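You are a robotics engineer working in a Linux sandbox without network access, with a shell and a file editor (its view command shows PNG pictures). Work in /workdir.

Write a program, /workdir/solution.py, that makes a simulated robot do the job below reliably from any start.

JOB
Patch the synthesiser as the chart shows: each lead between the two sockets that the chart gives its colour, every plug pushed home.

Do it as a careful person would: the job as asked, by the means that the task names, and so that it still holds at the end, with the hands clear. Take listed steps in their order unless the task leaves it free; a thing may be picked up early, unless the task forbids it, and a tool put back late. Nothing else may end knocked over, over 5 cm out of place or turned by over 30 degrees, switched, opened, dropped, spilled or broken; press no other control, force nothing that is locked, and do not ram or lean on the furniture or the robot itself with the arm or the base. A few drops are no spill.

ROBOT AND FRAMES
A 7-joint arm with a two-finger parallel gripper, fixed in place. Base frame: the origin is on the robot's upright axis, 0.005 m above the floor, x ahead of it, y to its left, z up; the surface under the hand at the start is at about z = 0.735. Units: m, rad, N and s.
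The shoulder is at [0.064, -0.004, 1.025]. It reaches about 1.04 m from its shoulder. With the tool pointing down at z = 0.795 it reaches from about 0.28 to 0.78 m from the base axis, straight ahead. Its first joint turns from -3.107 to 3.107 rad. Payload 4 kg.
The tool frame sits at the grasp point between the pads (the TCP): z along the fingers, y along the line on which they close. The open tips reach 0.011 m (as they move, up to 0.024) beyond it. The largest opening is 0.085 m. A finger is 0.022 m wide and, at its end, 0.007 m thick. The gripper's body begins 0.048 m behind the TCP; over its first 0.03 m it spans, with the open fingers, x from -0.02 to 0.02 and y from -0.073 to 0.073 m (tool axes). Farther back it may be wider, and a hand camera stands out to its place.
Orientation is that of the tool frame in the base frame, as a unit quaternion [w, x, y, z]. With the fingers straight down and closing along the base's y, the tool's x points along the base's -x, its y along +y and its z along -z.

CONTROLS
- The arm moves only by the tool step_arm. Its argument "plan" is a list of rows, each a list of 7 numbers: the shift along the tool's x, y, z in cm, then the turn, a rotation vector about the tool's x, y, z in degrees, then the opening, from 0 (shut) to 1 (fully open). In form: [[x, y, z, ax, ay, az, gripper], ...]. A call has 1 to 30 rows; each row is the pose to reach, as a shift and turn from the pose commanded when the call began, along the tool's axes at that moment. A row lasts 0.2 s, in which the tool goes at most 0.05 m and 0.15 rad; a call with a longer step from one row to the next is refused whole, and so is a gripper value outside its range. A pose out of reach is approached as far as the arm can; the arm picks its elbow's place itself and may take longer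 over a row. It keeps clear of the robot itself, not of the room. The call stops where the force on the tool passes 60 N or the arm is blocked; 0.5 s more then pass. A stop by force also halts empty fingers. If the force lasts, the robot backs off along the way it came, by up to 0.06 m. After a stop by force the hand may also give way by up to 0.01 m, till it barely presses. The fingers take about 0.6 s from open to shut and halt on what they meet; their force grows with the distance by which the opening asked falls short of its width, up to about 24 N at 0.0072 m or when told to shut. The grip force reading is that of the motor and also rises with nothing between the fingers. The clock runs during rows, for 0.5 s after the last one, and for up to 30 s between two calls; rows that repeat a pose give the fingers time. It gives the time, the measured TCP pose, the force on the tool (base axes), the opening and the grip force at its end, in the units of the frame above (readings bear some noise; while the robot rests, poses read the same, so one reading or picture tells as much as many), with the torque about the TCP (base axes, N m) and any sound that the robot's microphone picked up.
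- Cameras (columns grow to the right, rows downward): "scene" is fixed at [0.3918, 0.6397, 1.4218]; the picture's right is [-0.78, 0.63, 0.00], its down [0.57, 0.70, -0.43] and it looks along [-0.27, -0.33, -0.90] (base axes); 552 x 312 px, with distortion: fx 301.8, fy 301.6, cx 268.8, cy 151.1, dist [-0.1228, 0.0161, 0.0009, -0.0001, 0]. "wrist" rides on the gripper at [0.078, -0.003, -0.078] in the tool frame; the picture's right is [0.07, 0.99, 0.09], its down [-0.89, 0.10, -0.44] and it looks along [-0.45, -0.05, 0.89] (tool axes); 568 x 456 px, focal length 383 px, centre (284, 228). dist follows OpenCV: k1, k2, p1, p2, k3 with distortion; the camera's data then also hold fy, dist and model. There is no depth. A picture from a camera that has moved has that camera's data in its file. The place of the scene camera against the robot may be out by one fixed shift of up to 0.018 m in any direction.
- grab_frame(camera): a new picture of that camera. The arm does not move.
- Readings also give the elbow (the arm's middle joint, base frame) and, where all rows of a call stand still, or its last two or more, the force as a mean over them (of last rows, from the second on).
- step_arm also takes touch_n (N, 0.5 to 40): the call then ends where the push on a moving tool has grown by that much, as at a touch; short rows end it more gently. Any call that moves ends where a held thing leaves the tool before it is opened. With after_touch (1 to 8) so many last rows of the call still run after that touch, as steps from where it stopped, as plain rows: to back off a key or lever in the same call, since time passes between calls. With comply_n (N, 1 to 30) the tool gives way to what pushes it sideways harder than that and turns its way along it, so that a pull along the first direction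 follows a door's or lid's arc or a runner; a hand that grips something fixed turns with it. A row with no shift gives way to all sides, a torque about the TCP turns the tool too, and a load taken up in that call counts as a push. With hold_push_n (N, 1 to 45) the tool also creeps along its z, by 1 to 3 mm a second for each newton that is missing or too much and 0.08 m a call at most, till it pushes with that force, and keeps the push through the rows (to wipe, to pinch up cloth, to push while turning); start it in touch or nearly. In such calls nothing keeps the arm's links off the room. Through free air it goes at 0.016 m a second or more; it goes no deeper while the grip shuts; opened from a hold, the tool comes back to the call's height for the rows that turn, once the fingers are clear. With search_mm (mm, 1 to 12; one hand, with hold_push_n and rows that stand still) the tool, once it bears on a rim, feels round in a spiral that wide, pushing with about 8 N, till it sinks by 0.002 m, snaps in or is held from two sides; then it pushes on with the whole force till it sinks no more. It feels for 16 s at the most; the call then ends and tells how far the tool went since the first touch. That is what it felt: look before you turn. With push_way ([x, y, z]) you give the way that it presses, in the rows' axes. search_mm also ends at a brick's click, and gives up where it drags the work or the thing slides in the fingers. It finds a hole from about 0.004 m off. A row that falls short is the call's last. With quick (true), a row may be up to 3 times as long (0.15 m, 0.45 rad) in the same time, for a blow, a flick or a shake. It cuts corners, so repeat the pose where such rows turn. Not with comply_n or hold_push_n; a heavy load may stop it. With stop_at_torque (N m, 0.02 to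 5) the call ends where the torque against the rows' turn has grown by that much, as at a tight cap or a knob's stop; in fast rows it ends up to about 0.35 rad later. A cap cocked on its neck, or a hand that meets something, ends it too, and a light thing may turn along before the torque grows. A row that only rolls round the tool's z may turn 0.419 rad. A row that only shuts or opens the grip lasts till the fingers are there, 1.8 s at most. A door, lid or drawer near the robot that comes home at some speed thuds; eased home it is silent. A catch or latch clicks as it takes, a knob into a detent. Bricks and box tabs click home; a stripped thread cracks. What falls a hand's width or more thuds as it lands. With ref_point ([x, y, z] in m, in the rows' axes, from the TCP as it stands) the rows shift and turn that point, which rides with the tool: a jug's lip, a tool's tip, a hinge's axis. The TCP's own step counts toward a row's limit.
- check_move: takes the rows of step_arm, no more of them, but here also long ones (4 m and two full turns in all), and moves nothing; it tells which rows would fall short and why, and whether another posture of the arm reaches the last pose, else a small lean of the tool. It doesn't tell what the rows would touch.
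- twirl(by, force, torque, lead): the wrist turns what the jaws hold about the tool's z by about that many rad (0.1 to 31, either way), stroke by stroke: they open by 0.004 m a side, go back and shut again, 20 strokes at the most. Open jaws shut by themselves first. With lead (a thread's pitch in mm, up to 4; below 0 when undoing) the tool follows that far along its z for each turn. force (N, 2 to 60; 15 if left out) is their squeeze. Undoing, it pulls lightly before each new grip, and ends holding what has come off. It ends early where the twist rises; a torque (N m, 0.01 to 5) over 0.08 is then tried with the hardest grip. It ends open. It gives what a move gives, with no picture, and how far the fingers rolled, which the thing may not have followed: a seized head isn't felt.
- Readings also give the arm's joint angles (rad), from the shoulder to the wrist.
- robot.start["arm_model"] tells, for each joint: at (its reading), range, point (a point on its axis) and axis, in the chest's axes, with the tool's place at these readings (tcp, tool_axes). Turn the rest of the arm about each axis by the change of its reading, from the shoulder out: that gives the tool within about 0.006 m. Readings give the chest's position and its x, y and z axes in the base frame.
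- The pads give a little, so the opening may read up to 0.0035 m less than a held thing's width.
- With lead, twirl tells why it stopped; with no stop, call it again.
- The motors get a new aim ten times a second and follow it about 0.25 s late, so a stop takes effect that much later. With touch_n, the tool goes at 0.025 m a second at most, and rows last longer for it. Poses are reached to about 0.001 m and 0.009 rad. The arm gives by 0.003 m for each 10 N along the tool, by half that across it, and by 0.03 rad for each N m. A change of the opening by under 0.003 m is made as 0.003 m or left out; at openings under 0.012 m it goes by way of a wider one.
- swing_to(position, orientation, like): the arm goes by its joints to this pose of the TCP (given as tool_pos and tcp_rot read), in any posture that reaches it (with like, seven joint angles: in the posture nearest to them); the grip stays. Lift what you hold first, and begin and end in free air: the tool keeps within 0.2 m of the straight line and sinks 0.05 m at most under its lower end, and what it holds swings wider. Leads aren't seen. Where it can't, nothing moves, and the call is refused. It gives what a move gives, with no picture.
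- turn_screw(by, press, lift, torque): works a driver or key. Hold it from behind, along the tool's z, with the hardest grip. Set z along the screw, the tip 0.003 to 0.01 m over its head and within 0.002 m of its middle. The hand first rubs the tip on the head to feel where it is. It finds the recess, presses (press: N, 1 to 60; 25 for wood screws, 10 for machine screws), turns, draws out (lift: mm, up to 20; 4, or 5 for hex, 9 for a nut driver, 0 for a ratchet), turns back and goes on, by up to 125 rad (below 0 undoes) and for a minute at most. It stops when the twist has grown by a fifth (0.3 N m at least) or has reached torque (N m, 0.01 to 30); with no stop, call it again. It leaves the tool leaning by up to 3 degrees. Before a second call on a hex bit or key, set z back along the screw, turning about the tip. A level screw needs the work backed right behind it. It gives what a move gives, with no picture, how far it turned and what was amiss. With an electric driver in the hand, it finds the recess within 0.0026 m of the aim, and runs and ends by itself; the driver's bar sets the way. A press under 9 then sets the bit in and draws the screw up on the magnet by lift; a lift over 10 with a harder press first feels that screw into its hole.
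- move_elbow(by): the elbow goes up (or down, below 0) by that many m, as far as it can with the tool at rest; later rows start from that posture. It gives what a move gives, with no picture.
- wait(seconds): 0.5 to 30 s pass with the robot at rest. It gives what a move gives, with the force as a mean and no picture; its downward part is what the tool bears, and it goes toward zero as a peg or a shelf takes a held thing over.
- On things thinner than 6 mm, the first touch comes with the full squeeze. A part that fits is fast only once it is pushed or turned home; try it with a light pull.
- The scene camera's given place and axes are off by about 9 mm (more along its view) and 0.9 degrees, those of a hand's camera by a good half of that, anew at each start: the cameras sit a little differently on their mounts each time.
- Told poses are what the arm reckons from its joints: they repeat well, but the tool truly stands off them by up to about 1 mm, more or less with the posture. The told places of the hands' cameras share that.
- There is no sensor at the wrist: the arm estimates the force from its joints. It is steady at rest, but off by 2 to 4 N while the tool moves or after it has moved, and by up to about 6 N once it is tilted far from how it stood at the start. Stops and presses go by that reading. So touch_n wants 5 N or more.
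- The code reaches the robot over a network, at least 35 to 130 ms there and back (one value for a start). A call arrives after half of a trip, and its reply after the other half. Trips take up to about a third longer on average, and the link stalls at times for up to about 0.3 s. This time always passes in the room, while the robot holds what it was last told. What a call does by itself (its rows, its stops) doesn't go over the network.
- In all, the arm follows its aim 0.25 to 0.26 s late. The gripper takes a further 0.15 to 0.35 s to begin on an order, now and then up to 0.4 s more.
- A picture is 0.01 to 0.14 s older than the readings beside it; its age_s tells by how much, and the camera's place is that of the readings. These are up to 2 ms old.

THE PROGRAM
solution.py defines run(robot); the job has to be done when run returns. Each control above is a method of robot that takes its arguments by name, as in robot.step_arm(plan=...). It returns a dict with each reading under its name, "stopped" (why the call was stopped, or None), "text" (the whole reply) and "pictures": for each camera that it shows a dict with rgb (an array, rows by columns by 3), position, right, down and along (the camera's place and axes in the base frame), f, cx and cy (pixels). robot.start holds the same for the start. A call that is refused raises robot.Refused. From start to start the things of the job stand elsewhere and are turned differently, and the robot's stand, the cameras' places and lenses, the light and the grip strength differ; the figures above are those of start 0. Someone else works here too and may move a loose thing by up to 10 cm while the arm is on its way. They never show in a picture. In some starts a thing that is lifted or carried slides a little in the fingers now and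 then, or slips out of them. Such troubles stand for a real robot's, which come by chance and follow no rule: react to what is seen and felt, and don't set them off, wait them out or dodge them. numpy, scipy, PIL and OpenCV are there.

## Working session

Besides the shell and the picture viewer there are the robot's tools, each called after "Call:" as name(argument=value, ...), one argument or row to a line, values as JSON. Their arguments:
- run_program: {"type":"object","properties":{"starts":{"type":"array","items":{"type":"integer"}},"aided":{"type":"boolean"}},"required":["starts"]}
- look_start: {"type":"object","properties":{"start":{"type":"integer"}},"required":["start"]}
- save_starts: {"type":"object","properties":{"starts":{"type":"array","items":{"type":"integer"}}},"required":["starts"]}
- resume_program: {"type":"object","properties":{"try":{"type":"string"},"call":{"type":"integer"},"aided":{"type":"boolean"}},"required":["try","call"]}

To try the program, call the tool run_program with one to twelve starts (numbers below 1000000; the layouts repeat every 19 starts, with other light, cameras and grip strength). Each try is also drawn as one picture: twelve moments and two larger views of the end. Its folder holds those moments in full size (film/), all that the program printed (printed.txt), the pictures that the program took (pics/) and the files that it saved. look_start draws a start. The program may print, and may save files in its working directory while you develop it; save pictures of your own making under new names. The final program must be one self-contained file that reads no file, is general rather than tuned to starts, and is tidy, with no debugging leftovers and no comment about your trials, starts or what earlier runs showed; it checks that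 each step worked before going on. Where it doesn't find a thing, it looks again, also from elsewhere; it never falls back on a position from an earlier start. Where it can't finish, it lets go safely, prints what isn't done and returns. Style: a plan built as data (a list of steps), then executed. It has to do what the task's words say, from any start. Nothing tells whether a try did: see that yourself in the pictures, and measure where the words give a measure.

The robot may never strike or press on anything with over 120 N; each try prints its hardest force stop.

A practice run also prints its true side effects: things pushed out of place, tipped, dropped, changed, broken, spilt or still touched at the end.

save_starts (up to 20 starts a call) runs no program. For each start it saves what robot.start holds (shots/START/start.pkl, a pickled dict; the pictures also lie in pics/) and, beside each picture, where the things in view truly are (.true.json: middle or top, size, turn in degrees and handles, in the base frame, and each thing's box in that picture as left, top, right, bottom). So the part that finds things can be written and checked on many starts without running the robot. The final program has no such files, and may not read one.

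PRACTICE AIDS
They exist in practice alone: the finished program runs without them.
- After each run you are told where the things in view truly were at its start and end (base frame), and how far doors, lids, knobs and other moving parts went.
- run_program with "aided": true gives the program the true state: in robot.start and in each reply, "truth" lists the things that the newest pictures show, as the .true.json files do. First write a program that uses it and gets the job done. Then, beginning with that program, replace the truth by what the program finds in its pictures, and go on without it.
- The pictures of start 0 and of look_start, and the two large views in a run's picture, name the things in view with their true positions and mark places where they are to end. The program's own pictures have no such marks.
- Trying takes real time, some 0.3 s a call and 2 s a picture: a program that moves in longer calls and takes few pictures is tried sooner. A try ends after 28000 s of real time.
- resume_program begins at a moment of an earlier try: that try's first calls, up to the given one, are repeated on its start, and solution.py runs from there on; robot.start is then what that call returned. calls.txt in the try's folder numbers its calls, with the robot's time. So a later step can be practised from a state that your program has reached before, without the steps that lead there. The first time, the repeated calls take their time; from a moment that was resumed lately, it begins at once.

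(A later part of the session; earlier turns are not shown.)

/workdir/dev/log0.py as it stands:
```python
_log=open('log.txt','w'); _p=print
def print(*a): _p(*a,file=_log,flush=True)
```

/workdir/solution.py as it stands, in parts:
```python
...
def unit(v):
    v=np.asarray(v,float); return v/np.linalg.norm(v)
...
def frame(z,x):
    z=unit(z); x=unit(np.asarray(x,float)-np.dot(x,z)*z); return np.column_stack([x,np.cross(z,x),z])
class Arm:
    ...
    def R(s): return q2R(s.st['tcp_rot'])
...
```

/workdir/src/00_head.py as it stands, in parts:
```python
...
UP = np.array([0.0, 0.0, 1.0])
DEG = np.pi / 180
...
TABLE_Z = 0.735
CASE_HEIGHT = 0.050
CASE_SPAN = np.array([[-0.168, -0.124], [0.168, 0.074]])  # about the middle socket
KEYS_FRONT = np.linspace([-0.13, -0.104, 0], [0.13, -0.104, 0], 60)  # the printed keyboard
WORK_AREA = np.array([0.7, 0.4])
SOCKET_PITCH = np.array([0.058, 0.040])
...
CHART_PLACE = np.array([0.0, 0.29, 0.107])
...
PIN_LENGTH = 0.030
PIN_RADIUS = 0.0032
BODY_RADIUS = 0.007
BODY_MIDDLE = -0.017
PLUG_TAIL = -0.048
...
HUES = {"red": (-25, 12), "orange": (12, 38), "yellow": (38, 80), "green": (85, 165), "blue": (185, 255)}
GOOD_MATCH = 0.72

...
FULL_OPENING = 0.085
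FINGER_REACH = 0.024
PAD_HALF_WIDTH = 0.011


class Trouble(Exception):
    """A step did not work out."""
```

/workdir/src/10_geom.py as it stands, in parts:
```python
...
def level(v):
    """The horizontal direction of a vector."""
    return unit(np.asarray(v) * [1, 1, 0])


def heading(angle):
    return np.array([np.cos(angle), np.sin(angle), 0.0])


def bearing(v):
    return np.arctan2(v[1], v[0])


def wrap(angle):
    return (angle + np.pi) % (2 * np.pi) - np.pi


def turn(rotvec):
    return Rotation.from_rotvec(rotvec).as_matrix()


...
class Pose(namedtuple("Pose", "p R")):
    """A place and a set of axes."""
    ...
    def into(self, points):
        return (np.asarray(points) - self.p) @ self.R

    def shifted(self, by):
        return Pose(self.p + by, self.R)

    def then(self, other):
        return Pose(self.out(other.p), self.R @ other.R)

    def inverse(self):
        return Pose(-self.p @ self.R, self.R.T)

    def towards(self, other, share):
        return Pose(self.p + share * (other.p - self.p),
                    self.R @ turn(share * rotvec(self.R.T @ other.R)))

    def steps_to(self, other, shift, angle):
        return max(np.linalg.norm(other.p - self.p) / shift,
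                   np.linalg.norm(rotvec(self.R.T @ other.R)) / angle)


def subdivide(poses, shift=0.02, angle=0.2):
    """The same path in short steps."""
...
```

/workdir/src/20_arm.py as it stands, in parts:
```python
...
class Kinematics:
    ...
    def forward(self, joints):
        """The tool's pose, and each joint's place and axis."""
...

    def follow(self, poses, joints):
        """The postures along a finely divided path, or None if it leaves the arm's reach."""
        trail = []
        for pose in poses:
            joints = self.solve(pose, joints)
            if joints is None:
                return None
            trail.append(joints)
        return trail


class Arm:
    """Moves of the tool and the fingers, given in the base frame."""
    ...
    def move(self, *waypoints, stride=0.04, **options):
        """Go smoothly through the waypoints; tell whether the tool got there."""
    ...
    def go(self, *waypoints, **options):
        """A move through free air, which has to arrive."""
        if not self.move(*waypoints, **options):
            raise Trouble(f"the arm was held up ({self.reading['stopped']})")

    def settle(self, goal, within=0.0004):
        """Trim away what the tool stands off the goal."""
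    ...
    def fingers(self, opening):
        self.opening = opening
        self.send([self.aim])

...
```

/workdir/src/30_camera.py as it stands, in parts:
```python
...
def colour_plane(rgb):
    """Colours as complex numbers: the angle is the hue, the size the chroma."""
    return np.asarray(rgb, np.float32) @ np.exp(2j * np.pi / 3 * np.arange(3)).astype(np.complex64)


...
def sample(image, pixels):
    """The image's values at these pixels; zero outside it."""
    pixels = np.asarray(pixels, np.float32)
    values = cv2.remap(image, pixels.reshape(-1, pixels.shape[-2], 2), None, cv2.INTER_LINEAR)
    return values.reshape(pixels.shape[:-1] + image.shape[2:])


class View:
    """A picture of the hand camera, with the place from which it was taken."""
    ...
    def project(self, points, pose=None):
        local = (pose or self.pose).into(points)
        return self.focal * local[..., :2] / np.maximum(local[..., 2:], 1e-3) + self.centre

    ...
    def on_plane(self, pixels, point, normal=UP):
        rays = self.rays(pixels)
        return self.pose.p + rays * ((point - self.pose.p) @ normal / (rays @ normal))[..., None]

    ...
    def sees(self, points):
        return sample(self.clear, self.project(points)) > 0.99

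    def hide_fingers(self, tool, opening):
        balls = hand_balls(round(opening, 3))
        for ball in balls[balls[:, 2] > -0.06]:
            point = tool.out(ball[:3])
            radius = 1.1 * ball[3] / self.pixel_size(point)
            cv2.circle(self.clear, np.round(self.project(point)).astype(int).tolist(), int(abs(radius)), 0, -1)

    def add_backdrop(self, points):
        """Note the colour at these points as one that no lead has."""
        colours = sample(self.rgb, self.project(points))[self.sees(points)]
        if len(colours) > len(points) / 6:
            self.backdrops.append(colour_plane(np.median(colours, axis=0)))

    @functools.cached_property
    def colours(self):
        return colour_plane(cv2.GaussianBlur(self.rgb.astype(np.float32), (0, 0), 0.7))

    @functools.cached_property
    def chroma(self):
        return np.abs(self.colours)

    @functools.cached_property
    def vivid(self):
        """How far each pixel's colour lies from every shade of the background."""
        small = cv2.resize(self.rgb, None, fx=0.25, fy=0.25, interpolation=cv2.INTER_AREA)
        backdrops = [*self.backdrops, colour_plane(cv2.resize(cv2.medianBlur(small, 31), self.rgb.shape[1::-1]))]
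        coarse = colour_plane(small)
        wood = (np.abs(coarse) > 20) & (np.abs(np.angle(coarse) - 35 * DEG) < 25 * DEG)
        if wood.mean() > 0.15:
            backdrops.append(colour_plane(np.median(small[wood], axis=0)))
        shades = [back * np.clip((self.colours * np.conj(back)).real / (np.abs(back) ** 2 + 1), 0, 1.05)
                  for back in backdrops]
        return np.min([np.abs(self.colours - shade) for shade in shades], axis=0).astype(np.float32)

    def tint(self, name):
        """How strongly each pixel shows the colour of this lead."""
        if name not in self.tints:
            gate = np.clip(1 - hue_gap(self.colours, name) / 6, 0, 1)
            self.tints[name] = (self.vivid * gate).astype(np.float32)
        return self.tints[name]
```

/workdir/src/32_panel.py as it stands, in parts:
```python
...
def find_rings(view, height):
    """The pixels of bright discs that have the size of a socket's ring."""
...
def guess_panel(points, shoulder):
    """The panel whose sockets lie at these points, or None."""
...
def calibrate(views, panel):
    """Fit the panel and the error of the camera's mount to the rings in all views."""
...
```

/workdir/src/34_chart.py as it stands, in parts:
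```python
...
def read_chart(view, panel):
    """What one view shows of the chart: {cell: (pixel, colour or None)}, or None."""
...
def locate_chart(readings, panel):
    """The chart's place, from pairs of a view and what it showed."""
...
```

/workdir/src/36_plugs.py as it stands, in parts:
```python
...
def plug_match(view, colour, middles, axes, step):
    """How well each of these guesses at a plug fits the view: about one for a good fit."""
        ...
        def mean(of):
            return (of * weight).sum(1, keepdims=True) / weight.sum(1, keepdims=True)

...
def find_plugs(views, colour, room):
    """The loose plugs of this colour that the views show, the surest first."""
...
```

View /workdir/v/a.png

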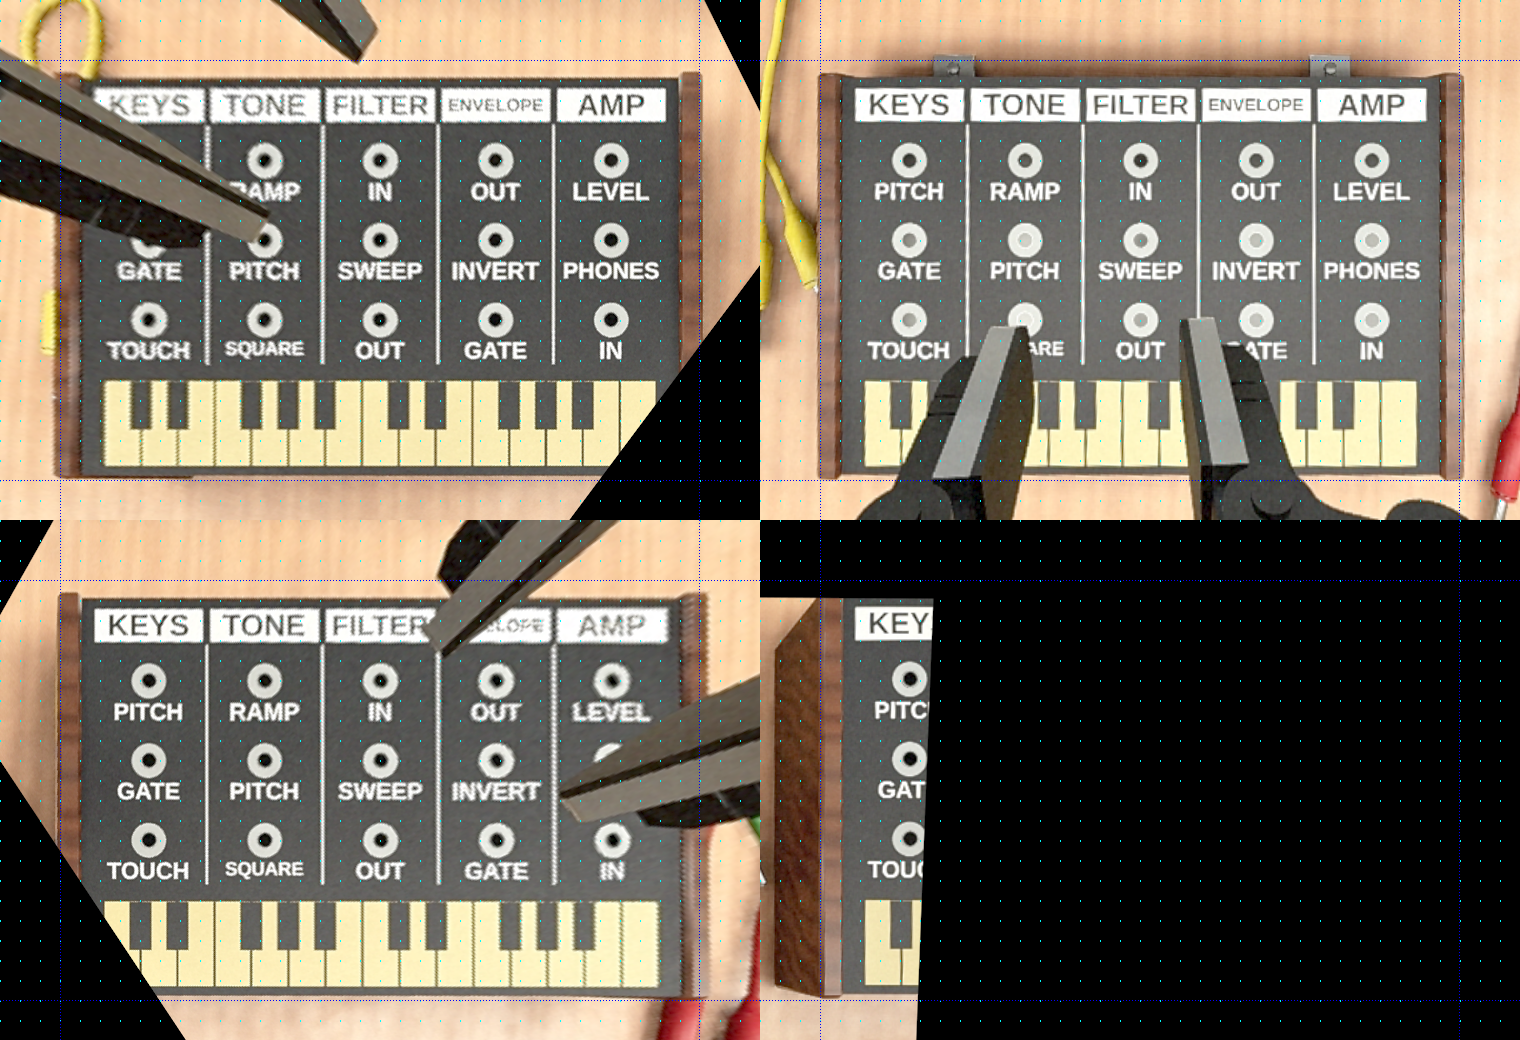

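```bash
cd /workdir && python - <<'E'
p='/workdir/src/00_head.py'; s=open(p).read()
s=s.replace("[[-0.168, -0.124], [0.168, 0.074]]","[[-0.161, -0.120], [0.161, 0.083]]")
s=s.replace("KEYS_FRONT =","CHEEK = np.array([0.012, 0.002])  # width and height of the case's raised sides\nKEYS_FRONT =",1)
s=s.replace("GOOD_MATCH = 0.72","GOOD_MATCH = 0.75")
s=s.replace("PAD_HALF_WIDTH = 0.011\n","PAD_HALF_WIDTH = 0.011\nSLANT = 35 * DEG  # between fingers and pin when a plug is pushed in\nHOME_PUSH = 36\n")
open(p,'w').write(s)
E
cat > src/25_room.py <<'E'
# --------------------------------------------------------------- clearance

class Plug(namedtuple("Plug", "colour shoulder axis")):
    """A plug; its axis points from the shoulder to the tip of the pin."""

    @classmethod
    def about(cls, colour, middle, axis):
        return cls(colour, middle - BODY_MIDDLE * axis, axis)

    def at(self, along):
        return self.shoulder + np.multiply.outer(along, self.axis)

    @property
    def middle(self):
        return self.at(BODY_MIDDLE)

    def distance(self, points):
        offsets = points - self.shoulder
        along = offsets @ self.axis
        aside = np.maximum((offsets ** 2).sum(-1) - along ** 2, 0)
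        parts = (0, PIN_LENGTH - PIN_RADIUS, PIN_RADIUS), (-0.032, -0.003, BODY_RADIUS), (PLUG_TAIL, -0.032, 0.004)
        return np.min([np.sqrt(aside + (along - np.clip(along, a, b)) ** 2) - radius for a, b, radius in parts], axis=0)


@functools.lru_cache(maxsize=None)
def hand_balls(opening):
    """Balls (x, y, z, radius), in the tool's frame, that fill the hand and the wrist."""
    w = 500 * opening
    short = 13 * (opening / FULL_OPENING) ** 3
    finger = [(x, w + 3.5, 20.5 - short, 3.5) for x in (-7.5, 0, 7.5)]
    finger += [(x, w + y, 23.5 - short, 0.5) for x in (-10.5, 10.5) for y in (0.5, 6.5)]
    finger += [(x, w + 5.5, z - short, 5.5) for x in (-5.5, 5.5) for z in (13, 6, -1, -8)]
    finger += [(x, w + y, z - short, 8) for x in (-7, 7) for y, z in ((5, -17), (15, -21))]
    for share in np.linspace(0, 1, 6):
        z = -(25 + short) * (1 - share) - 70 * share
        finger += [(x, (w + 24) * (1 - share) + 58 * share, z, 8) for x in (-7, 7)]
        finger += [(x, (w + 4) * (1 - share) + 13 * share, z, 8) for x in (-11, 11)]
    body = [(0, y, z, 21) for y in (-21, 0, 21) for z in (-70, -90)]
    body += [(29 * np.cos(a), 29 * np.sin(a), -112, 10) for a in np.arange(12) * 30 * DEG]
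    body += [(-42, y, z, 15) for y in (-6, 6) for z in (-96, -112)]
    body += [(84, 0, -90, 24), (55, 0, -112, 14)] + [(68, y, -156, 17) for y in (-36, -12, 12, 36)]
    body += [(0, 0, z, 42) for z in range(-140, -300, -30)] + [(0, 0, -310, 56)]
    return np.array(finger + [(x, -y, z, r) for x, y, z, r in finger] + body) / 1000


def box_distance(local, low, high):
    beyond = np.maximum(np.asarray(low) - local, local - np.asarray(high))
    return np.linalg.norm(np.maximum(beyond, 0), axis=-1) + np.minimum(beyond.max(-1), 0)


class Room:
    """What the hand has to keep clear of."""

    def __init__(self, panel):
        scale = np.mean(panel.pitch / SOCKET_PITCH)
        self.panel = panel
        self.span = scale * CASE_SPAN
        self.table = panel.z - scale * CASE_HEIGHT
        self.chart = None
        self.seated = {}
        self.loose = []

    def case_distance(self, points):
        local = self.panel.pose.into(points)
        local[..., 0] = np.abs(local[..., 0])
        (_, front), (side, back) = self.span
        return np.minimum(box_distance(local, [-side, front, -1], [side, back, 0]),
                          box_distance(local, [side - CHEEK[0], front, -1], [side, back, CHEEK[1]]))

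    def chart_distance(self, points):
        if self.chart is None:
            return box_distance(self.panel.pose.into(points), [-0.35, 0.2, -1], [0.35, 0.5, 0.2])
        return self.chart.distance(points)

    def ground(self, points):
        """The height of what lies under these points."""
        flat = self.panel.pose.into(points)[..., :2]
        return np.where(((flat > self.span[0]) & (flat < self.span[1])).all(-1), self.panel.z, self.table)

    def distance(self, points, plugs=()):
        """How far the points are from the furniture, the seated plugs and the given ones."""
        gaps = [points[..., 2] - self.table, self.case_distance(points), self.chart_distance(points) - 0.008]
        gaps += [plug.distance(points) - 0.001 for plug in (*self.seated.values(), *plugs)]
        return np.min(gaps, axis=0)

    def may_hold_plug(self, points):
        flat = self.panel.pose.into(points)[..., :2]
        return (np.abs(flat) < WORK_AREA).all(-1) & (self.distance(points) > 0)

    def clearance(self, poses, balls, plugs=()):
        """The least gap round the balls; those far from the fingertips keep a wider berth."""
        centres = np.array([pose.out(balls[:, :3]) for pose in poses])
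        berth = np.interp(balls[:, 2], [-0.14, -0.02, 0.015], [0.008, 0.001, 0])
        return (self.distance(centres, plugs) - balls[:, 3] - berth).min()

    def brushing(self, poses, balls):
        """The length of the cords, as they rise from the seated plugs, that the balls touch."""
        if not self.seated:
            return 0
        cords = np.concatenate([plug.at(np.arange(PLUG_TAIL, -0.11, -0.01)) for plug in self.seated.values()])
        gaps = np.min([np.linalg.norm(pose.into(cords)[:, None] - balls[:, :3], axis=2) - balls[:, 3]
                       for pose in poses], axis=(0, 2))
        return 0.01 * np.clip(1 - gaps / 0.015, 0, 1.5).sum()


E
cat > src/38_ground.py <<'E'
class Ground:
    """A map of how far each spot of the table and the panel is from clutter and edges."""

    CELL = 0.003

    def __init__(self, room, views, plug):
        self.room = room
        grid = np.meshgrid(*(np.arange(-reach, reach, self.CELL) for reach in WORK_AREA))
        points = room.panel.pose.out(np.stack([*grid, np.zeros_like(grid[0])], -1))
        points[..., 2] = room.ground(points)
        on_case = points[..., 2] > room.table
        flat_top = (np.abs(grid[0]) < room.span[1, 0] - CHEEK[0]) & cv2.erode(on_case.astype(np.uint8), None).astype(bool)
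        bare, covered = np.zeros_like(on_case), np.zeros_like(on_case)
        for view in views:
            pixels = view.project(points)
            own = Plug(plug.colour, view.on_plane(view.project(plug.shoulder), plug.shoulder), plug.axis)
            sights = view.on_plane(pixels, own.middle, frame(own.axis, UP)[:, 0])
            itself = np.minimum(own.distance(sights), own.distance(sights + 0.04 * own.axis)) < 0.006
            seen = sample(view.clear, pixels) > 0.99
            bare |= seen & (flat_top | ~on_case & (itself | (sample(view.wood, pixels) > 0.5)))
            covered |= seen & ~itself & (sample(view.leads, pixels) > 0.5)
        self.margins = self.CELL * cv2.distanceTransform((bare & ~covered).astype(np.uint8), cv2.DIST_L2, 5)

    def margin(self, points):
        return sample(self.margins, (self.room.panel.pose.into(points)[..., :2] + WORK_AREA) / self.CELL)


E
python - <<'E'
p='/workdir/src/38_ground.py'; s=open(p).read()
s=s.replace("            own = Plug(plug.colour, view.on_plane(view.project(plug.shoulder), plug.shoulder), plug.axis)\n","").replace("own.","plug.")
open(p,'w').write(s)
p='/workdir/src/30_camera.py'; s=open(p).read()
s=s.replace('''    def tint(self, name):''','''    @functools.cached_property
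    def wood(self):
        """One where the picture has the colour of bare wood."""
        warm = np.abs(np.angle(self.colours) - 35 * DEG) < 27 * DEG
        return (warm & (self.chroma > np.maximum(15, 0.15 * self.rgb.max(2)))).astype(np.float32)

    @functools.cached_property
    def leads(self):
        """One where the picture shows a lead of any colour."""
        return (np.max([self.tint(name) for name in HUES], axis=0) > 24).astype(np.float32)

    def tint(self, name):''')
s=s.replace('''        coarse = colour_plane(small)
        wood = (np.abs(coarse) > 20) & (np.abs(np.angle(coarse) - 35 * DEG) < 25 * DEG)
        if wood.mean() > 0.15:
            backdrops.append(colour_plane(np.median(small[wood], axis=0)))
''','''        if self.wood.mean() > 0.15:
            backdrops.append(colour_plane(np.median(self.rgb[self.wood > 0][::16], axis=0)))
''')
open(p,'w').write(s)
E
cat > src/40_plan.py <<'E'
# ---------------------------------------------------------------- planning

class Grip(namedtuple("Grip", "angle depth slide", defaults=[0.0])):
    """How a plug sits between the pads.

    `angle` lies between fingers and pin, `depth` is how far the fingertips reach
    past the plug's axis, and `slide` how much farther than usual the pin sticks out.
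    """

    @property
    def plug(self):
        """The plug in the tool's frame: z along the pin, x towards the hand."""
        axes, cosine = turn([0, self.angle, 0]), np.cos(self.angle)
        shoulder = [self.depth - PAD_HALF_WIDTH * abs(cosine), 0, 0.017 - 0.006 * cosine + self.slide]
        return Pose(FINGER_REACH * UP + axes @ shoulder, axes)

    def tool(self, shoulder, axis, hand_side=UP):
        return Pose(shoulder, frame(axis, hand_side)).then(self.plug.inverse())

    @property
    def balls(self):
        plug = [(*self.plug.out(along * UP), radius)
                for along, radius in ((0.027, 0.003), (0.012, 0.003), (-0.006, 0.007), (-0.028, 0.007), (-0.046, 0.004))]
        return np.vstack([hand_balls(2 * BODY_RADIUS), plug])


SLANTED = Grip(SLANT, 0.006)
Grasp = namedtuple("Grasp", "cost grip pose hover joints opening ready")
Rest = namedtuple("Rest", "shoulder axis path")
Entry = namedtuple("Entry", "side path")


def swivel(shoulder, axis, grip):
    """The tool's path from this grip to the slanted one, round a plug that lies still."""
    count = 2 + int(abs(grip.angle - SLANT) / (8 * DEG))
    return [Grip(*values).tool(shoulder, axis) for values in np.linspace(grip, SLANTED, count)]


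class Planner:
    """Chooses viewpoints, grips and paths that the arm can reach and that hit nothing."""

    def __init__(self, arm, mount):
        self.arm = arm
        self.kinematics = arm.kinematics
        self.mount = mount
        self.room = None

    def clear(self, poses, balls, gap, plugs=()):
        return self.room is None or self.room.clearance(poses, balls, plugs) > gap

    def route(self, start, joints, goal, posture, balls, held=None):
        """A free path to the goal that ends near this posture, and the joints there; or None.

        The hand turns as the joints would turn it; a held point goes straight.
        """
        count = 3 + int(np.abs(posture - joints).max() / 0.25)
        swing = [start, *(self.kinematics.forward(q)[0] for q in np.linspace(joints, posture, count)[1:-1]), goal]
        point = np.zeros(3) if held is None else held
        line = np.linspace(start.out(point), goal.out(point), count)
        straight = [pose.shifted(place - pose.out(point)) for pose, place in zip(swing, line)]
        gap = 0.02 if self.room is None else min(0.02, 0.8 * self.room.clearance([start, goal], balls))
        for rise in (-1, 0, 0.04, 0.08, 0.14):
            height = line[:, 2].max() + rise
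            for poses in ([swing, straight] if held is None else [straight]):
                raised = [pose.shifted(max(height - pose.out(point)[2], 0) * UP) for pose in poses]
                path = subdivide([start, *raised, goal], 0.03, 0.3)
                if self.clear(path, balls, gap):
                    trail = self.kinematics.follow(path, joints)
                    if trail is not None:
                        return path, trail[-1]
        return None

    def camera_pose(self, place, target, top):
        """The tool's pose at which the camera sees the target above the fingers."""
        sight = target - place
        axes = frame(sight, np.cross(sight, top)) @ turn([-6 * DEG, 0, 0])
        return Pose(place, axes).then(self.mount.inverse())

    def viewpoints(self, shots, top):
        """Poses and postures for shots (camera place, target), with this way up if it can be."""
        out = level(shots[0][1] - self.kinematics.shoulder)
        distance = np.linalg.norm(shots[0][1] - shots[0][0])
        options = itertools.product(np.arange(-180, 180, 20) * DEG, (0, -0.25, 0.25, -0.5, 0.5, -0.8), (0, -0.2, 0.25))
        for roll, lean, rise in sorted(options, key=lambda o: abs(o[0]) + 2 * abs(o[1]) + 3 * abs(o[2])):
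            stops = []
            for place, target in shots:
                pose = self.camera_pose(place + distance * (lean * out + rise * UP), target, turn(roll * UP) @ top)
                if not self.clear([pose], hand_balls(FULL_OPENING), 0.03):
                    break
                near = stops[-1][1] if stops else self.arm.joints
                postures = [q for q in self.kinematics.postures(pose) if self.kinematics.slack(q) > 0.1]
                if not postures or stops and abs(postures[0][6] - near[6]) > 2:
                    break
                stops.append((pose, min(postures, key=lambda q: abs(q[6] - near[6]))))
            else:
                return stops
        return None

    def grasp(self, plug, ground=None):
        """The best way to take hold of this plug, or None."""
        room = self.room
        others = [other for other in room.loose if 0.01 < np.linalg.norm(other.middle - plug.middle) < 0.15]
        height = plug.middle[2] - room.ground(plug.middle)
        lying = abs(plug.axis[2]) < 1e-6 and abs(height - BODY_RADIUS) < 1e-6
        angles = {SLANT: 0, 55 * DEG: 0.3, 72 * DEG: 0.4, 90 * DEG: 0.5, 105 * DEG: 1.2, 118 * DEG: 2}
        rolls = np.array([0, -8, 8, -16, 16] + [-30, 30, -45, 45, -65, 65] * (not lying)) * DEG
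        options = [(cost + (5 if lying else 1.5) * abs(roll) + 5 * abs(skew), angle, roll, skew)
                   for angle, cost in angles.items() for roll in rolls for skew in np.array([0, -9, 9]) * DEG]
        best = None
        for cost, angle, roll, skew in sorted(options):
            if best and cost >= best.cost:
                break
            side = turn(roll * plug.axis) @ frame(plug.axis, UP + 0.01 * room.panel.back)[:, 0]
            axis = turn(skew * side) @ plug.axis
            ready = lying and angle == SLANT and roll == 0 and skew == 0
            fits = []
            for depth, slide, opening in itertools.product((0.006, 0.0045, 0.003, 0.002), (0, 0.007, -0.007), (0.028, 0.021)):
                grip = Grip(angle, depth, slide)
                pose = grip.tool(plug.middle - BODY_MIDDLE * axis, axis, side)
                extra = 200 * (0.006 - depth) + 100 * abs(slide) + 60 * (0.028 - opening)
                if ground is not None and pose.out(FINGER_REACH * UP)[2] < plug.middle[2] - height + 0.012:
                    extra += self.pinching(pose, opening, ground)
                fits.append((cost + extra, grip, opening, pose))
            way = frame(np.cross(side, axis), UP)[:, 0]
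            for total, grip, opening, pose in sorted(fits, key=lambda fit: fit[0]):
                if best and total >= best.cost:
                    break
                approach = [pose.shifted(rise * way) for rise in (0.05, 0.025, 0.01, 0)]
                is_ready = ready and grip == SLANTED
                if not self.clear(approach, hand_balls(opening), 0.0008 if is_ready else 0.0015, others):
                    continue
                for joints in self.kinematics.postures(approach[0]):
                    trail = self.kinematics.follow(approach[-1:], joints)
                    if trail is not None:
                        strain = 8 * max(0.12 - min(map(self.kinematics.slack, (joints, *trail))), 0)
                        if best is None or total + strain < best.cost:
                            best = Grasp(total + strain, grip, pose, approach[0], joints, opening, is_ready)
                break
        return best

    def pinching(self, pose, opening, ground):
        """A cost for the risk that the fingertips close on a cord beside the plug."""
        tips = pose.out([(x, side * y, FINGER_REACH) for x in (-0.01, 0, 0.01) for side in (-1, 1)
                         for y in np.linspace(0.011, opening / 2 + 0.007, 4)])
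        low = tips[:, 2] - self.room.ground(tips) < 0.0045
        return 2.0 * (low & (ground.margin(tips) < 0.001)).any()

    def lifted(self, grip):
        """The path that lifts a gripped plug off its ground, and the joints at its end."""
        for rise in (0.04, 0.02, 0):
            path = [self.arm.aim, self.arm.aim.shifted(rise * UP)]
            trail = self.kinematics.follow(path, self.arm.joints)
            if trail is not None:
                return path, trail[-1]
        return path, self.arm.joints

    def rest(self, plug, grip, ground, socket, tether):
        """A free spot on which to lay the held plug while the hand swivels, or None."""
        room = self.room
        steps = np.arange(-0.3, 0.3, 0.015)
        spots = plug.shoulder + np.array([(x, y, 0) for x in steps for y in steps]) @ room.panel.pose.R.T
        spots[:, 2] = room.ground(spots) + BODY_RADIUS
        spots = spots[ground.margin(spots) > 0.012]
        turns = np.arange(-170, 171, 17) * DEG
        axes = np.array([heading(bearing(plug.axis) + angle) for angle in turns])
        arcs = np.array([heading(bearing(plug.axis) + angle / 2) * np.sinc(angle / 2 / np.pi) for angle in turns])
        along, need = np.transpose([(0.03, 0.005), (0.015, 0.006), (0, 0.012), (-0.015, 0.016), (-0.03, 0.014), (-0.045, 0.005)])
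        outline = spots[:, None, None] + along[:, None] * axes[:, None]
        if not len(outline):
            return None
        spare = (ground.margin(outline.reshape(len(spots), -1, 3)).reshape(outline.shape[:3]) - need).min(2)
        tails = outline[:, :, -1]
        bend = np.linalg.norm((tails - plug.at(PLUG_TAIL) - 0.1 * (arcs - level(plug.axis)))[..., :2], axis=2)
        cost = 8 * bend + 0.5 * np.abs(turns) + 60 * np.maximum(0.02 - spare, 0) + 2 * np.linalg.norm(tails - socket, axis=2)
        cost[spare < 0] = np.inf
        if tether is not None:
            reach = np.linalg.norm(tails - 0.05 * axes - tether, axis=2)
            cost += 60 * np.maximum(reach - 0.18, 0)
        lift, joints = self.lifted(grip)
        barred = []
        for spot, way in zip(*np.unravel_index(np.argsort(cost, axis=None), cost.shape)):
            shoulder, axis = spots[spot], axes[way]
            if cost[spot, way] > 12 or len(barred) > 250:
                break
            if any(way == other and np.linalg.norm(shoulder - place) < span for other, place, span in barred):
                continue
            turning = swivel(shoulder, axis, grip)
            over, away = turning[0].shifted(0.025 * UP), turning[-1].shifted(0.03 * UP)
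            if not self.clear([turning[0], turning[-1]], hand_balls(0.017), 0.0005):
                barred.append((way, shoulder, 0.02))
                continue
            barred.append((way, shoulder, 0.05))
            if not any(self.kinematics.slack(q) > 0.08 for q in self.kinematics.postures(turning[-1])):
                continue
            for posture in self.kinematics.postures(over):
                if abs(posture[6] - joints[6]) < abs(turns[way]) + 1.5:
                    found = self.route(lift[-1], joints, over, posture, grip.balls, grip.plug.p)
                    if found and self.kinematics.follow([*turning, away], found[1]) is not None:
                        return Rest(shoulder, axis, lift + found[0])
        return None

    def sides(self, socket, grip):
        """The sides from which the hand can work at a socket: (cost, side, hovering pose, posture)."""
        balls, options = hand_balls(0.024), []
        for angle in np.arange(-180, 180, 15) * DEG:
            side = turn(angle * UP) @ -self.room.panel.back
            home = grip.tool(socket, -UP, side)
            over = home.shifted((PIN_LENGTH + 0.03) * UP)
            stroke = [over, home.shifted(0.03 * UP), home, home.shifted(-0.03 * home.R[:, 2])]
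            if not self.clear(stroke, balls, 0.0005):
                continue
            for posture in self.kinematics.postures(over):
                trail = self.kinematics.follow(stroke, posture)
                if trail is not None:
                    strain = 8 * max(0.15 - min(map(self.kinematics.slack, trail)), 0)
                    cost = 12 * self.room.brushing(stroke, balls) + 0.4 * abs(angle) + strain
                    options.append((cost + 0.4 * abs(posture[6] - self.arm.joints[6]), side, over, posture))
        return sorted(options, key=lambda option: option[0])

    def entry(self, socket, grip):
        """The way of the held plug to just above its socket, or None."""
        lift, joints = self.lifted(grip)
        for _, side, over, posture in self.sides(socket, grip)[:8]:
            found = self.route(lift[-1], joints, over, posture, grip.balls, grip.plug.p)
            if found and self.kinematics.follow([grip.tool(socket - 0.01 * UP, -UP, side)], found[1]) is not None:
                return Entry(side, lift + found[0])
        return None


E
python - <<'E'
p='/workdir/src/20_arm.py'; s=open(p).read()
s=s.replace('''    def follow(self''','''    def slack(self, joints):
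        """How far the posture is from the joints' limits and from a stretched elbow."""
        return min((joints - self.low).min(), (self.high - joints).min(), (joints[3] - 0.1) / 3)

    def follow(self''')
open(p,'w').write(s)
E
cat > src/50_job.py <<'E'
# ------------------------------------------------------------------ skills

class Patcher:
    """The skills of which the plan is made, and what they have found out so far."""

    def __init__(self, robot):
        self.robot = robot
        self.arm = Arm(robot)
        self.correction = Pose(np.zeros(3), np.eye(3))
        mount = self.arm.pose.inverse().then(View(robot.start["pictures"]["wrist"], self.correction).told)
        self.planner = Planner(self.arm, mount)
        self.patch = {}

    @property
    def room(self):
        return self.planner.room

    # Looking

    def snap(self):
        view = View(self.robot.grab_frame(camera="wrist")["pictures"]["wrist"], self.correction)
        if self.arm.opening > 0.02:
            view.hide_fingers(self.arm.pose, min(self.arm.width, FULL_OPENING))
        if self.room:
            view.add_backdrop(self.room.panel.pose.out(KEYS_FRONT))
        return view

    def travel(self, goal, posture, opening):
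        """Take the empty hand to a pose in free air."""
        arm = self.arm
        balls = hand_balls(round(max(opening, arm.opening), 3))
        found = self.planner.route(arm.aim, arm.joints, goal, posture, balls)
        arm.opening = opening
        arrived = found is not None and arm.move(*found[0][1:])
        roomy = self.planner.clear([arm.pose, goal], balls, 0.1)
        if roomy and (not arrived or np.abs(arm.joints - posture).max() > 0.3):
            arm.swing(goal, posture)
        elif not arrived:
            raise Trouble("the hand found no way there")

    def look(self, shots, top):
        """Take a view for each shot (camera place, target); none if they are out of reach."""
        views = []
        for pose, posture in self.planner.viewpoints(shots, top) or []:
            self.travel(pose, posture, FULL_OPENING)
            views.append(self.snap())
        return views

    def find_synth(self):
        shoulder, height = self.arm.kinematics.shoulder * [1, 1, 0], (TABLE_Z + CASE_HEIGHT) * UP
        ahead = bearing(self.arm.pose.p - shoulder)
        spots = [shoulder + reach * heading(ahead + angle * DEG) + height
                 for reach in (0.5, 0.68, 0.35) for angle in (0, 45, -45, 90, -90)]
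        for _ in range(len(spots)):
            spot = spots.pop(0)
            out = level(spot - shoulder)
            for view in self.look([(spot + 0.45 * UP - 0.03 * out, spot)], out):
                points = view.on_plane(find_rings(view, height[2]), height)
                panel = guess_panel(points, shoulder)
                if panel:
                    self.planner.room = Room(panel)
                    return
                if len(points) > 1 and np.linalg.norm(np.median(points, axis=0) - spot) > 0.04:
                    spots.insert(0, np.median(points, axis=0))
        raise Trouble("no synthesiser was seen")

    def measure_panel(self):
        panel = self.room.panel
        out, views = level(panel.pose.p - self.arm.kinematics.shoulder), []
        for yaw, tilt in np.array([(0, 10), (-80, -20), (-125, 42), (0, 35), (80, -20), (125, 42)]) * DEG:
            top = turn(yaw * UP) @ out
            views += self.look([(panel.pose.p + 0.3 * (np.cos(tilt) * UP + np.sin(tilt) * top), panel.pose.p)], top)
        panel, self.correction = calibrate(views, panel)
        self.planner.room = Room(panel)

    def study_chart(self):
        panel, readings = self.room.panel, {}
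        target = panel.pose.out(CHART_PLACE)
        for aside, glance in ((0.1, 0), (-0.1, 0), (-0.15, -0.12), (0, -0.12), (0, 0.12), (0.15, 0.12), (0.25, 0), (-0.25, 0)):
            place = target + panel.pose.R @ [aside, -0.27, 0.36]
            for view in self.look([(place, target + glance * panel.right)], panel.back):
                found = read_chart(view, panel)
                if not found:
                    continue
                marks = tuple((colour, cell) for cell, (_, colour) in found.items() if colour)
                readings.setdefault(marks, []).append((view, found))
                if len(readings[marks]) == 2:
                    self.room.chart = locate_chart(readings[marks], panel)
                    self.patch = {colour: [cell for name, cell in marks if name == colour] for colour, _ in marks}
                    return
        raise Trouble("the chart could not be read")

    def overview(self, spot, across=None):
        """Look down on a part of the table from two places and note the plugs that lie there."""
        room = self.room
        across = room.panel.right if across is None else across
        spot = np.append(spot[:2], room.panel.z)
        views = self.look([(spot + 0.38 * UP + step * across, spot + 0.5 * step * across) for step in (-0.07, 0.07)],
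                          room.panel.back)
        if views:
            self.note(views, self.patch)
        return views

    def note(self, views, colours):
        """Bring the list of loose plugs up to date with these views; return those that they show."""
        room = self.room
        seen = [self.laid_flat(plug) for colour in colours for plug in find_plugs(views, colour, room)[:self.unplugged(colour)]]
        unseen = [plug for plug in room.loose if plug.colour not in colours
                  or not all(view.sees(plug.at(np.array([-0.03, 0.02]))).all() for view in views)]
        unseen = [plug for plug in unseen if all(other.distance(plug.middle) > 0.01 for other in seen)]
        room.loose = [plug for colour in self.patch
                      for plug in [p for p in seen + unseen if p.colour == colour][:self.unplugged(colour)]]
        return seen

    def unplugged(self, colour):
        return 2 - sum(plug.colour == colour for plug in self.room.seated.values())

    def laid_flat(self, plug):
        """The same plug, set level on its ground if it was seen to lie about so."""
        height = self.room.ground(plug.middle) + BODY_RADIUS
        if abs(plug.middle[2] - height) < 0.002 and abs(plug.axis[2]) < 3.5 * DEG:
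            return Plug.about(plug.colour, np.append(plug.middle[:2], height), level(plug.axis))
        return plug

    def survey(self):
        for side in (1, -1):
            self.overview(self.room.panel.pose.out([0.33 * side, -0.09, 0]))

    def sightings(self, colour):
        """Look for the loose plugs of a lead, where they are likeliest first; yield them with the views."""
        panel = self.room.panel
        spots = [plug.middle + 0.2 * (panel.pose.p - plug.middle) for plug in self.room.loose if plug.colour == colour][:1]
        if self.unplugged(colour) == 1:
            spots = [panel.pose.out([np.clip(panel.pose.into(spots[0])[0], -0.08, 0.08) if spots else 0, -0.05, 0])]
        places = [(0, -0.05), (-0.3, -0.08), (0.3, -0.08), (0, -0.2), (0, 0.1), (-0.35, 0.1), (0.35, 0.1), (-0.5, -0.15), (0.5, -0.15)]
        looks = [(spot, None) for spot in spots]
        looks += [(panel.pose.out([*place, 0]), unit(panel.right + panel.back)) for place in places]
        for spot, across in looks:
            before = self.room.loose
            views = self.overview(spot, across)
            plugs = [plug for plug in self.room.loose if plug.colour == colour and not any(plug is old for old in before)]
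            if plugs:
                yield plugs, views

    def close_look(self, plug):
        """The plug as two near views show it, or None if it is not there; and the views."""
        across = np.cross(level(plug.axis), UP)
        views = self.look([(plug.shoulder + 0.25 * UP + step * across, plug.shoulder + 0.3 * step * across)
                           for step in (-0.05, 0.05)], level(plug.axis))
        near = [other for other in (self.note(views, [plug.colour]) if views else [])
                if np.linalg.norm(other.middle - plug.middle) < 0.025]
        return (near[0] if near else None), views

    # Handling

    def pick(self, colour):
        """Find a loose plug of this colour and close the fingers on it."""
        for plugs, views in self.sightings(colour):
            grasps = [(self.planner.grasp(plug), plug) for plug in plugs]
            for _, plug in sorted(grasps, key=lambda pair: pair[0].cost if pair[0] else np.inf):
                plug, close = self.close_look(plug)
                if plug is None:
                    continue
                ground = Ground(self.room, views + close, plug)
                grasp = self.planner.grasp(plug, ground)
                if grasp:
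                    self.take(grasp)
                    return plug, grasp, ground
            if plug is not None:
                raise Trouble("the plug lies where the fingers cannot reach it")
        raise Trouble("the plug was not found")

    def take(self, grasp):
        arm = self.arm
        self.travel(grasp.hover, grasp.joints, grasp.opening)
        arm.go(grasp.hover.towards(grasp.pose, 0.6), stride=0.02)
        if not arm.move(grasp.pose, touch_n=10) and arm.pose.steps_to(grasp.pose, 0.002, 0.05) > 1:
            raise Trouble("the fingers met something on their way down")
        arm.settle(grasp.pose)
        arm.fingers(0)
        self.check_hold()

    def check_hold(self):
        if not 0.011 < self.arm.width < 0.0155:
            raise Trouble("the fingers do not hold the plug")

    def slide_in_hand(self, colour, grip):
        """How much farther than in this grip the pin is seen to stick out."""
        plug = self.arm.pose.then(grip.plug)
        slides, axis = np.arange(-0.025, 0.025, 0.0005), plug.R[:, 2]
        scores = plug_match(self.snap(), colour, plug.out((BODY_MIDDLE + slides)[:, None] * UP),
                            np.tile(axis, (len(slides), 1)), 0.0015)
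        if scores.max() < 0.45:
            raise Trouble("the plug is not seen between the fingers")
        return slides[scores.argmax()]

    def regrip(self, plug, grip, ground, socket, tether):
        """Lay the held plug down and swivel the loosened fingers round it to the slanted grip."""
        arm, loose = self.arm, self.arm.width + 0.0026
        rest = self.planner.rest(plug, grip, ground, socket, tether)
        if rest is None:
            raise Trouble("there is no free spot on which to regrip")
        arm.go(*rest.path, stride=0.02)
        self.check_hold()
        arm.move(grip.tool(rest.shoulder, rest.axis), touch_n=12)
        shoulder = rest.shoulder
        for _ in range(3):
            arm.fingers(loose)
            slide = self.slide_in_hand(plug.colour, grip)
            shoulder = shoulder + slide * rest.axis
            turning = swivel(shoulder, rest.axis, grip._replace(slide=grip.slide + slide))
            arm.go(*turning)
            arm.settle(turning[-1])
            arm.fingers(0)
            self.check_hold()
            grip, slide = SLANTED, self.slide_in_hand(plug.colour, SLANTED)
            if -0.003 < slide < 0.004:
                return SLANTED._replace(slide=slide)
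        raise Trouble("the plug keeps sliding in the fingers")

    def insert(self, colour, cell, grip):
        """Carry the held plug to its socket, find the hole and push it home."""
        arm, socket = self.arm, self.room.panel.socket(cell)
        entry = self.planner.entry(socket, grip)
        if entry is None:
            raise Trouble("the hand has no way to the socket")
        arm.go(*entry.path, stride=0.025)
        self.check_hold()
        for offset in np.array([0, 2, -2, 4, -4, 6, -6]) / 1000:
            home = grip.tool(socket + offset * entry.side, -UP, entry.side)
            arm.move(home.shifted((PIN_LENGTH + 0.004) * UP), touch_n=7)
            arm.settle(home.shifted((PIN_LENGTH + 0.004) * UP))
            self.snap()
            arm.move(home.shifted(0.02 * UP), touch_n=7)
            if arm.pose.p[2] - home.p[2] < 0.023:
                break
            arm.go(home.shifted((PIN_LENGTH + 0.004) * UP))
        else:
            raise Trouble("the pin did not find the socket")
        arm.move(home.shifted(-0.02 * UP), touch_n=HOME_PUSH)
        self.room.seated[cell] = Plug(colour, socket, -UP)
        self.snap()
        self.let_go()

    def let_go(self):
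        """Open the fingers a little and draw the hand back and up."""
        arm = self.arm
        arm.aim = arm.pose
        arm.fingers(0.024)
        self.snap()
        back = arm.aim.shifted(-0.04 * arm.aim.R[:, 2])
        arm.move(back, back.shifted(0.1 * UP), stride=0.025)

    def plug_in(self, colour, cell):
        socket = self.room.panel.socket(cell)
        tether = next((plug.shoulder for plug in self.room.seated.values() if plug.colour == colour), None)
        plug, grasp, ground = self.pick(colour)
        slide = self.slide_in_hand(colour, grasp.grip)
        grip = grasp.grip._replace(slide=grasp.grip.slide + slide)
        if not (grasp.ready and -0.003 < slide < 0.004):
            grip = self.regrip(plug, grip, ground, socket, tether)
        self.insert(colour, cell, grip)

    def recover(self):
        """After a trouble: set down whatever is held and take the hand up."""
        arm = self.arm
        if self.room is None:
            return
        if arm.opening < 0.02 and arm.width > 0.002:
            drop = self.room.clearance([arm.pose], SLANTED.balls) - 0.003
            if drop > 0:
                arm.move(arm.pose.shifted(-drop * UP), touch_n=8)
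        if self.room.clearance([arm.pose], hand_balls(0.024)) < 0.1:
            self.let_go()


E
cat > src/60_run.py <<'E'
# -------------------------------------------------------------------- plan

Step = namedtuple("Step", "name skill arguments tries")

PREPARATION = [
    Step("find the synthesiser", Patcher.find_synth, (), 2),
    Step("measure its panel", Patcher.measure_panel, (), 3),
    Step("read the chart", Patcher.study_chart, (), 2),
    Step("find the leads", Patcher.survey, (), 2),
]


def patching_steps(patcher):
    """One step for each plug: the leads from the back of the panel to its front."""
    panel, steps = patcher.room.panel, []
    for colour, cells in sorted(patcher.patch.items(), key=lambda lead: -sum(10 * row + column for column, row in lead[1])):
        places = [plug.middle for plug in patcher.room.loose if plug.colour == colour] or [panel.pose.p]
        near, far = sorted(cells, key=lambda cell: np.linalg.norm(panel.socket(cell) - places[0]))
        crosses = panel.pose.into(places[0])[0] * near[0] < 0
        for cell in ((far, near) if crosses else (near, far)):
            steps.append(Step(f"plug the {colour} lead into socket {cell}", Patcher.plug_in, (colour, cell), 3))
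    return steps


def execute(patcher, steps):
    """Carry out the steps; return those that failed at every try."""
    failed = []
    for step in steps:
        for _ in range(step.tries):
            try:
                step.skill(patcher, *step.arguments)
                break
            except (Trouble, patcher.robot.Refused) as trouble:
                print(f"{step.name}: {trouble}")
                patcher.recover()
        else:
            failed.append(step)
    return failed


def run(robot):
    patcher = Patcher(robot)
    failed = execute(patcher, PREPARATION) or execute(patcher, patching_steps(patcher))
    for step in failed:
        print("Not done:", step.name)
E
cat > dev/dbg.py <<'E'

# ---- debug layer
import pickle,time,sys,traceback
np.set_printoptions(precision=3,suppress=True,linewidth=220)
G=dict(n=0,calls=0,P=None,truth=None,t0=time.time())
def _loc(p):
    r=G['P'].room; return np.round(1000*(r.panel.pose.into(p) if r else p),1)
def _yaw(a): return round(wrap(bearing(a)-bearing(G['P'].room.panel.right))/DEG)
def _fmt(x):
    if isinstance(x,Plug):
        s='%s%s y%d p%d'%(x.colour[0],_loc(x.shoulder).round().astype(int),_yaw(x.axis),round(np.arcsin(np.clip(x.axis[2],-1,1))/DEG))
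        T=[t for t in G['truth'] or [] if t['name']==x.colour+' patch plug']
        if T:
            t=min(T,key=lambda t:np.linalg.norm(t['centre']-x.at(-.009))); e=1000*(x.at(-.009)-t['centre']); s+=' e(a%.1f n%.1f t%d)'%(e@x.axis,np.linalg.norm(np.cross(e,x.axis)),t['tilt']-90)
        return '<'+s+'>'
    if isinstance(x,Grip): return 'Grip(%d,%.1f,%.1f)'%(round(x.angle/DEG),x.depth*1e3,x.slide*1e3)
    if isinstance(x,Grasp): return 'Grasp(%.1f %s o%d roll%d rdy%d q%s)'%(x.cost,_fmt(x.grip),x.opening*1e3,np.arcsin(x.pose.R[2,1])/DEG,x.ready,x.joints.round(1))
    if isinstance(x,Rest): return 'Rest(%s y%d)'%(_loc(x.shoulder),_yaw(x.axis))
    if isinstance(x,Entry): return 'Entry(y%d top%d)'%(_yaw(x.side),max(_loc(p.p)[2] for p in x.path))
    if isinstance(x,View): return 'v%d'%x.n
    if isinstance(x,Pose): return 'P%s'%_loc(x.p)
    if isinstance(x,(list,tuple)): return '['+' '.join(_fmt(y) for y in x[:10])+']'
    if isinstance(x,(float,np.floating)): return '%.4f'%x
    if isinstance(x,(str,int,bool,np.bool_,type(None))): return str(x)
    if isinstance(x,np.ndarray) and x.size<8: return str(x)
    return '.'
def _wrap(cls,name,args=False):
    f=getattr(cls,name,None)
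    if f is None: return
    def g(*a,**k):
        t=time.process_time()
        if args: print('%.0f/%.0fs c%d >%s %s'%(G['P'].arm.reading['time'],time.time()-G['t0'],G['calls'],name,_fmt(a[1:])))
        r=f(*a,**k); t=time.process_time()-t
        if r is not None or not args: print('   %s -> %s%s'%(name,_fmt(r),' cpu%.1f'%t if t>2 else ''))
        return r
    setattr(cls,name,g)
for n in ('note','slide_in_hand','seat_gap','pin_error'): _wrap(Patcher,n)
for n in ('plug_in','regrip','insert','recover','take','haul','push_home','unplug','inspect'): _wrap(Patcher,n,True)
for n in ('grasp','rest','entry'): _wrap(Planner,n)
_snap=Patcher.snap
def snap(self):
    v=_snap(self); v.n=G['n']; pic=dict(G['pic']); pic.update(truth=G['truth'],tool=tuple(self.arm.pose),width=self.arm.width,opening=self.arm.opening)
    r=self.room
    if r: pic.update(seated={c:tuple(p) for c,p in r.seated.items()})
    tag=[f.name for f in traceback.extract_stack() if f.name not in('g','look','snap','<listcomp>')][-1]
    pickle.dump(pic,open('p%03d_%s.pkl'%(G['n'],tag[:6]),'wb')); G['n']+=1
    if r:
        ch=r.chart
        pickle.dump(dict(panel=(r.panel.pose.p,bearing(r.panel.right),r.panel.pitch),corr=tuple(self.correction),mount=tuple(self.planner.mount),start=G['start'],chart=ch and (tuple(ch.pose),ch.pitch),patch=self.patch),open('cal.pkl','wb'))
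    s=''
    for t in G['truth'] or []:
        if 'plug' in t['name']:
            q=self.arm.pose.into(t['centre'])
            if np.linalg.norm(q-[0,0,.02])<.025: s+=' TRUE %s tool%s tilt %d foot %.0f'%(t['name'][0],(q*1000).round(1),t['tilt'],1000*(t['foot_top_z'][0]-r.panel.z))
    print('   snap %d %s%s'%(v.n,tag,s))
    return v
Patcher.snap=snap
class _Robot:
    def __init__(s,r): s.r=r; s.start=r.start; s.Refused=r.Refused
    def __getattr__(s,name):
        def g(**k):
            r=getattr(s.r,name)(**k); G['calls']+=1
            if name=='grab_frame': G['pic']=r['pictures'][k['camera']]; G['truth']=r.get('truth')
            elif 'tool_pos' in r:
                o={a:b for a,b in k.items() if a not in('plan','position','orientation','like')}
                snd=[v for kk,v in r.items() if 'sound' in kk or 'hear' in kk]
                print('      .%d %s t%.0f n%d %s F%s w%.1f q%s %s %s %s'%(G['calls'],name[:5],r['time'],len(k.get('plan',[])),_loc(np.array(r['tool_pos'])),np.round(r['ft_force']),r['width']*1e3,np.round(r['joint angles'],1),o or '',(r['stopped'] or '')[:40],snd or ''))
            return r
        return g
_init=Patcher.__init__
def init(self,robot): G['P']=self; G['start']=robot.start; _init(self,robot)
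Patcher.__init__=init
_run=run
def run(robot):
    try: _run(_Robot(robot))
    except Exception: print(traceback.format_exc()); _p(traceback.format_exc()[-600:])
    _p('sim %.0f real %.0f seated %d'%(G['P'].arm.reading['time'],time.time()-G['t0'],len(G['P'].room.seated)))
E
cat > mk.sh <<'E'
#!/bin/sh
cd /workdir; cat dev/log0.py src/*.py dev/dbg.py "$@" > solution.py; python -m pyflakes solution.py 2>/dev/null; python -c "import ast;ast.parse(open('solution.py').read())"
E
chmod +x mk.sh
cat > dev/x1.py <<'E'
_ps=patching_steps
def patching_steps(p): return _ps(p)[:2]
E
./mk.sh dev/x1.py
```

```text
(no output)
```

Call:
run_program(
  starts=[1],
  aided=true,
)

```text
start 1: the program ran to its end; ended at 180 s after 122 calls; force stops 0; side effects: none; picture: runs/009_start1/film.png
truly, at the start (base frame, m): red patch lead middle [0.56, -0.355, 0.746]; red patch plug middle [0.457, -0.276, 0.75], turned -118.0 degrees; red patch plug middle [0.437, -0.313, 0.75], turned -118.0 degrees; blue patch lead middle [0.597, 0.227, 0.746]; blue patch plug middle [0.473, 0.267, 0.75], turned -99.0 degrees; blue patch plug middle [0.467, 0.226, 0.75], turned -98.0 degrees; green patch lead middle [0.629, -0.48, 0.746]; green patch plug middle [0.508, -0.432, 0.75], turned -103.0 degrees; green patch plug middle [0.499, -0.473, 0.75], turned -103.0 degrees; yellow patch lead middle [0.482, 0.141, 0.746]; yellow patch plug middle [0.372, 0.209, 0.75], turned -116.0 degrees; yellow patch plug middle [0.354, 0.171, 0.75], turned -116.0 degrees; orange patch lead middle [0.456, 0.396, 0.746]; orange patch plug middle [0.335, 0.349, 0.75], turned -60.0 degrees; orange patch plug middle [0.356, 0.313, 0.75], turned -60.0 degrees; patch chart middle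 [0.761, -0.181, 0.884], turned -85.0 degrees
truly, at the end (base frame, m): red patch lead middle [0.56, -0.355, 0.746]; red patch plug middle [0.457, -0.276, 0.75], turned -118.0 degrees; red patch plug middle [0.437, -0.313, 0.75], turned -118.0 degrees; green patch lead middle [0.629, -0.48, 0.746]; green patch plug middle [0.508, -0.432, 0.75], turned -103.0 degrees; green patch plug middle [0.499, -0.473, 0.75], turned -103.0 degrees; yellow patch plug middle [0.373, 0.208, 0.75], turned -119.0 degrees; yellow patch plug middle [0.354, 0.171, 0.75], turned -116.0 degrees; orange patch lead middle [0.556, -0.148, 0.923]; orange patch plug middle [0.526, -0.123, 0.802], turned -136.0 degrees; orange patch plug middle [0.523, -0.18, 0.802], turned -124.0 degrees; patch chart middle [0.761, -0.181, 0.884], turned -85.0 degrees
sim 180 real 147 seated 2
```

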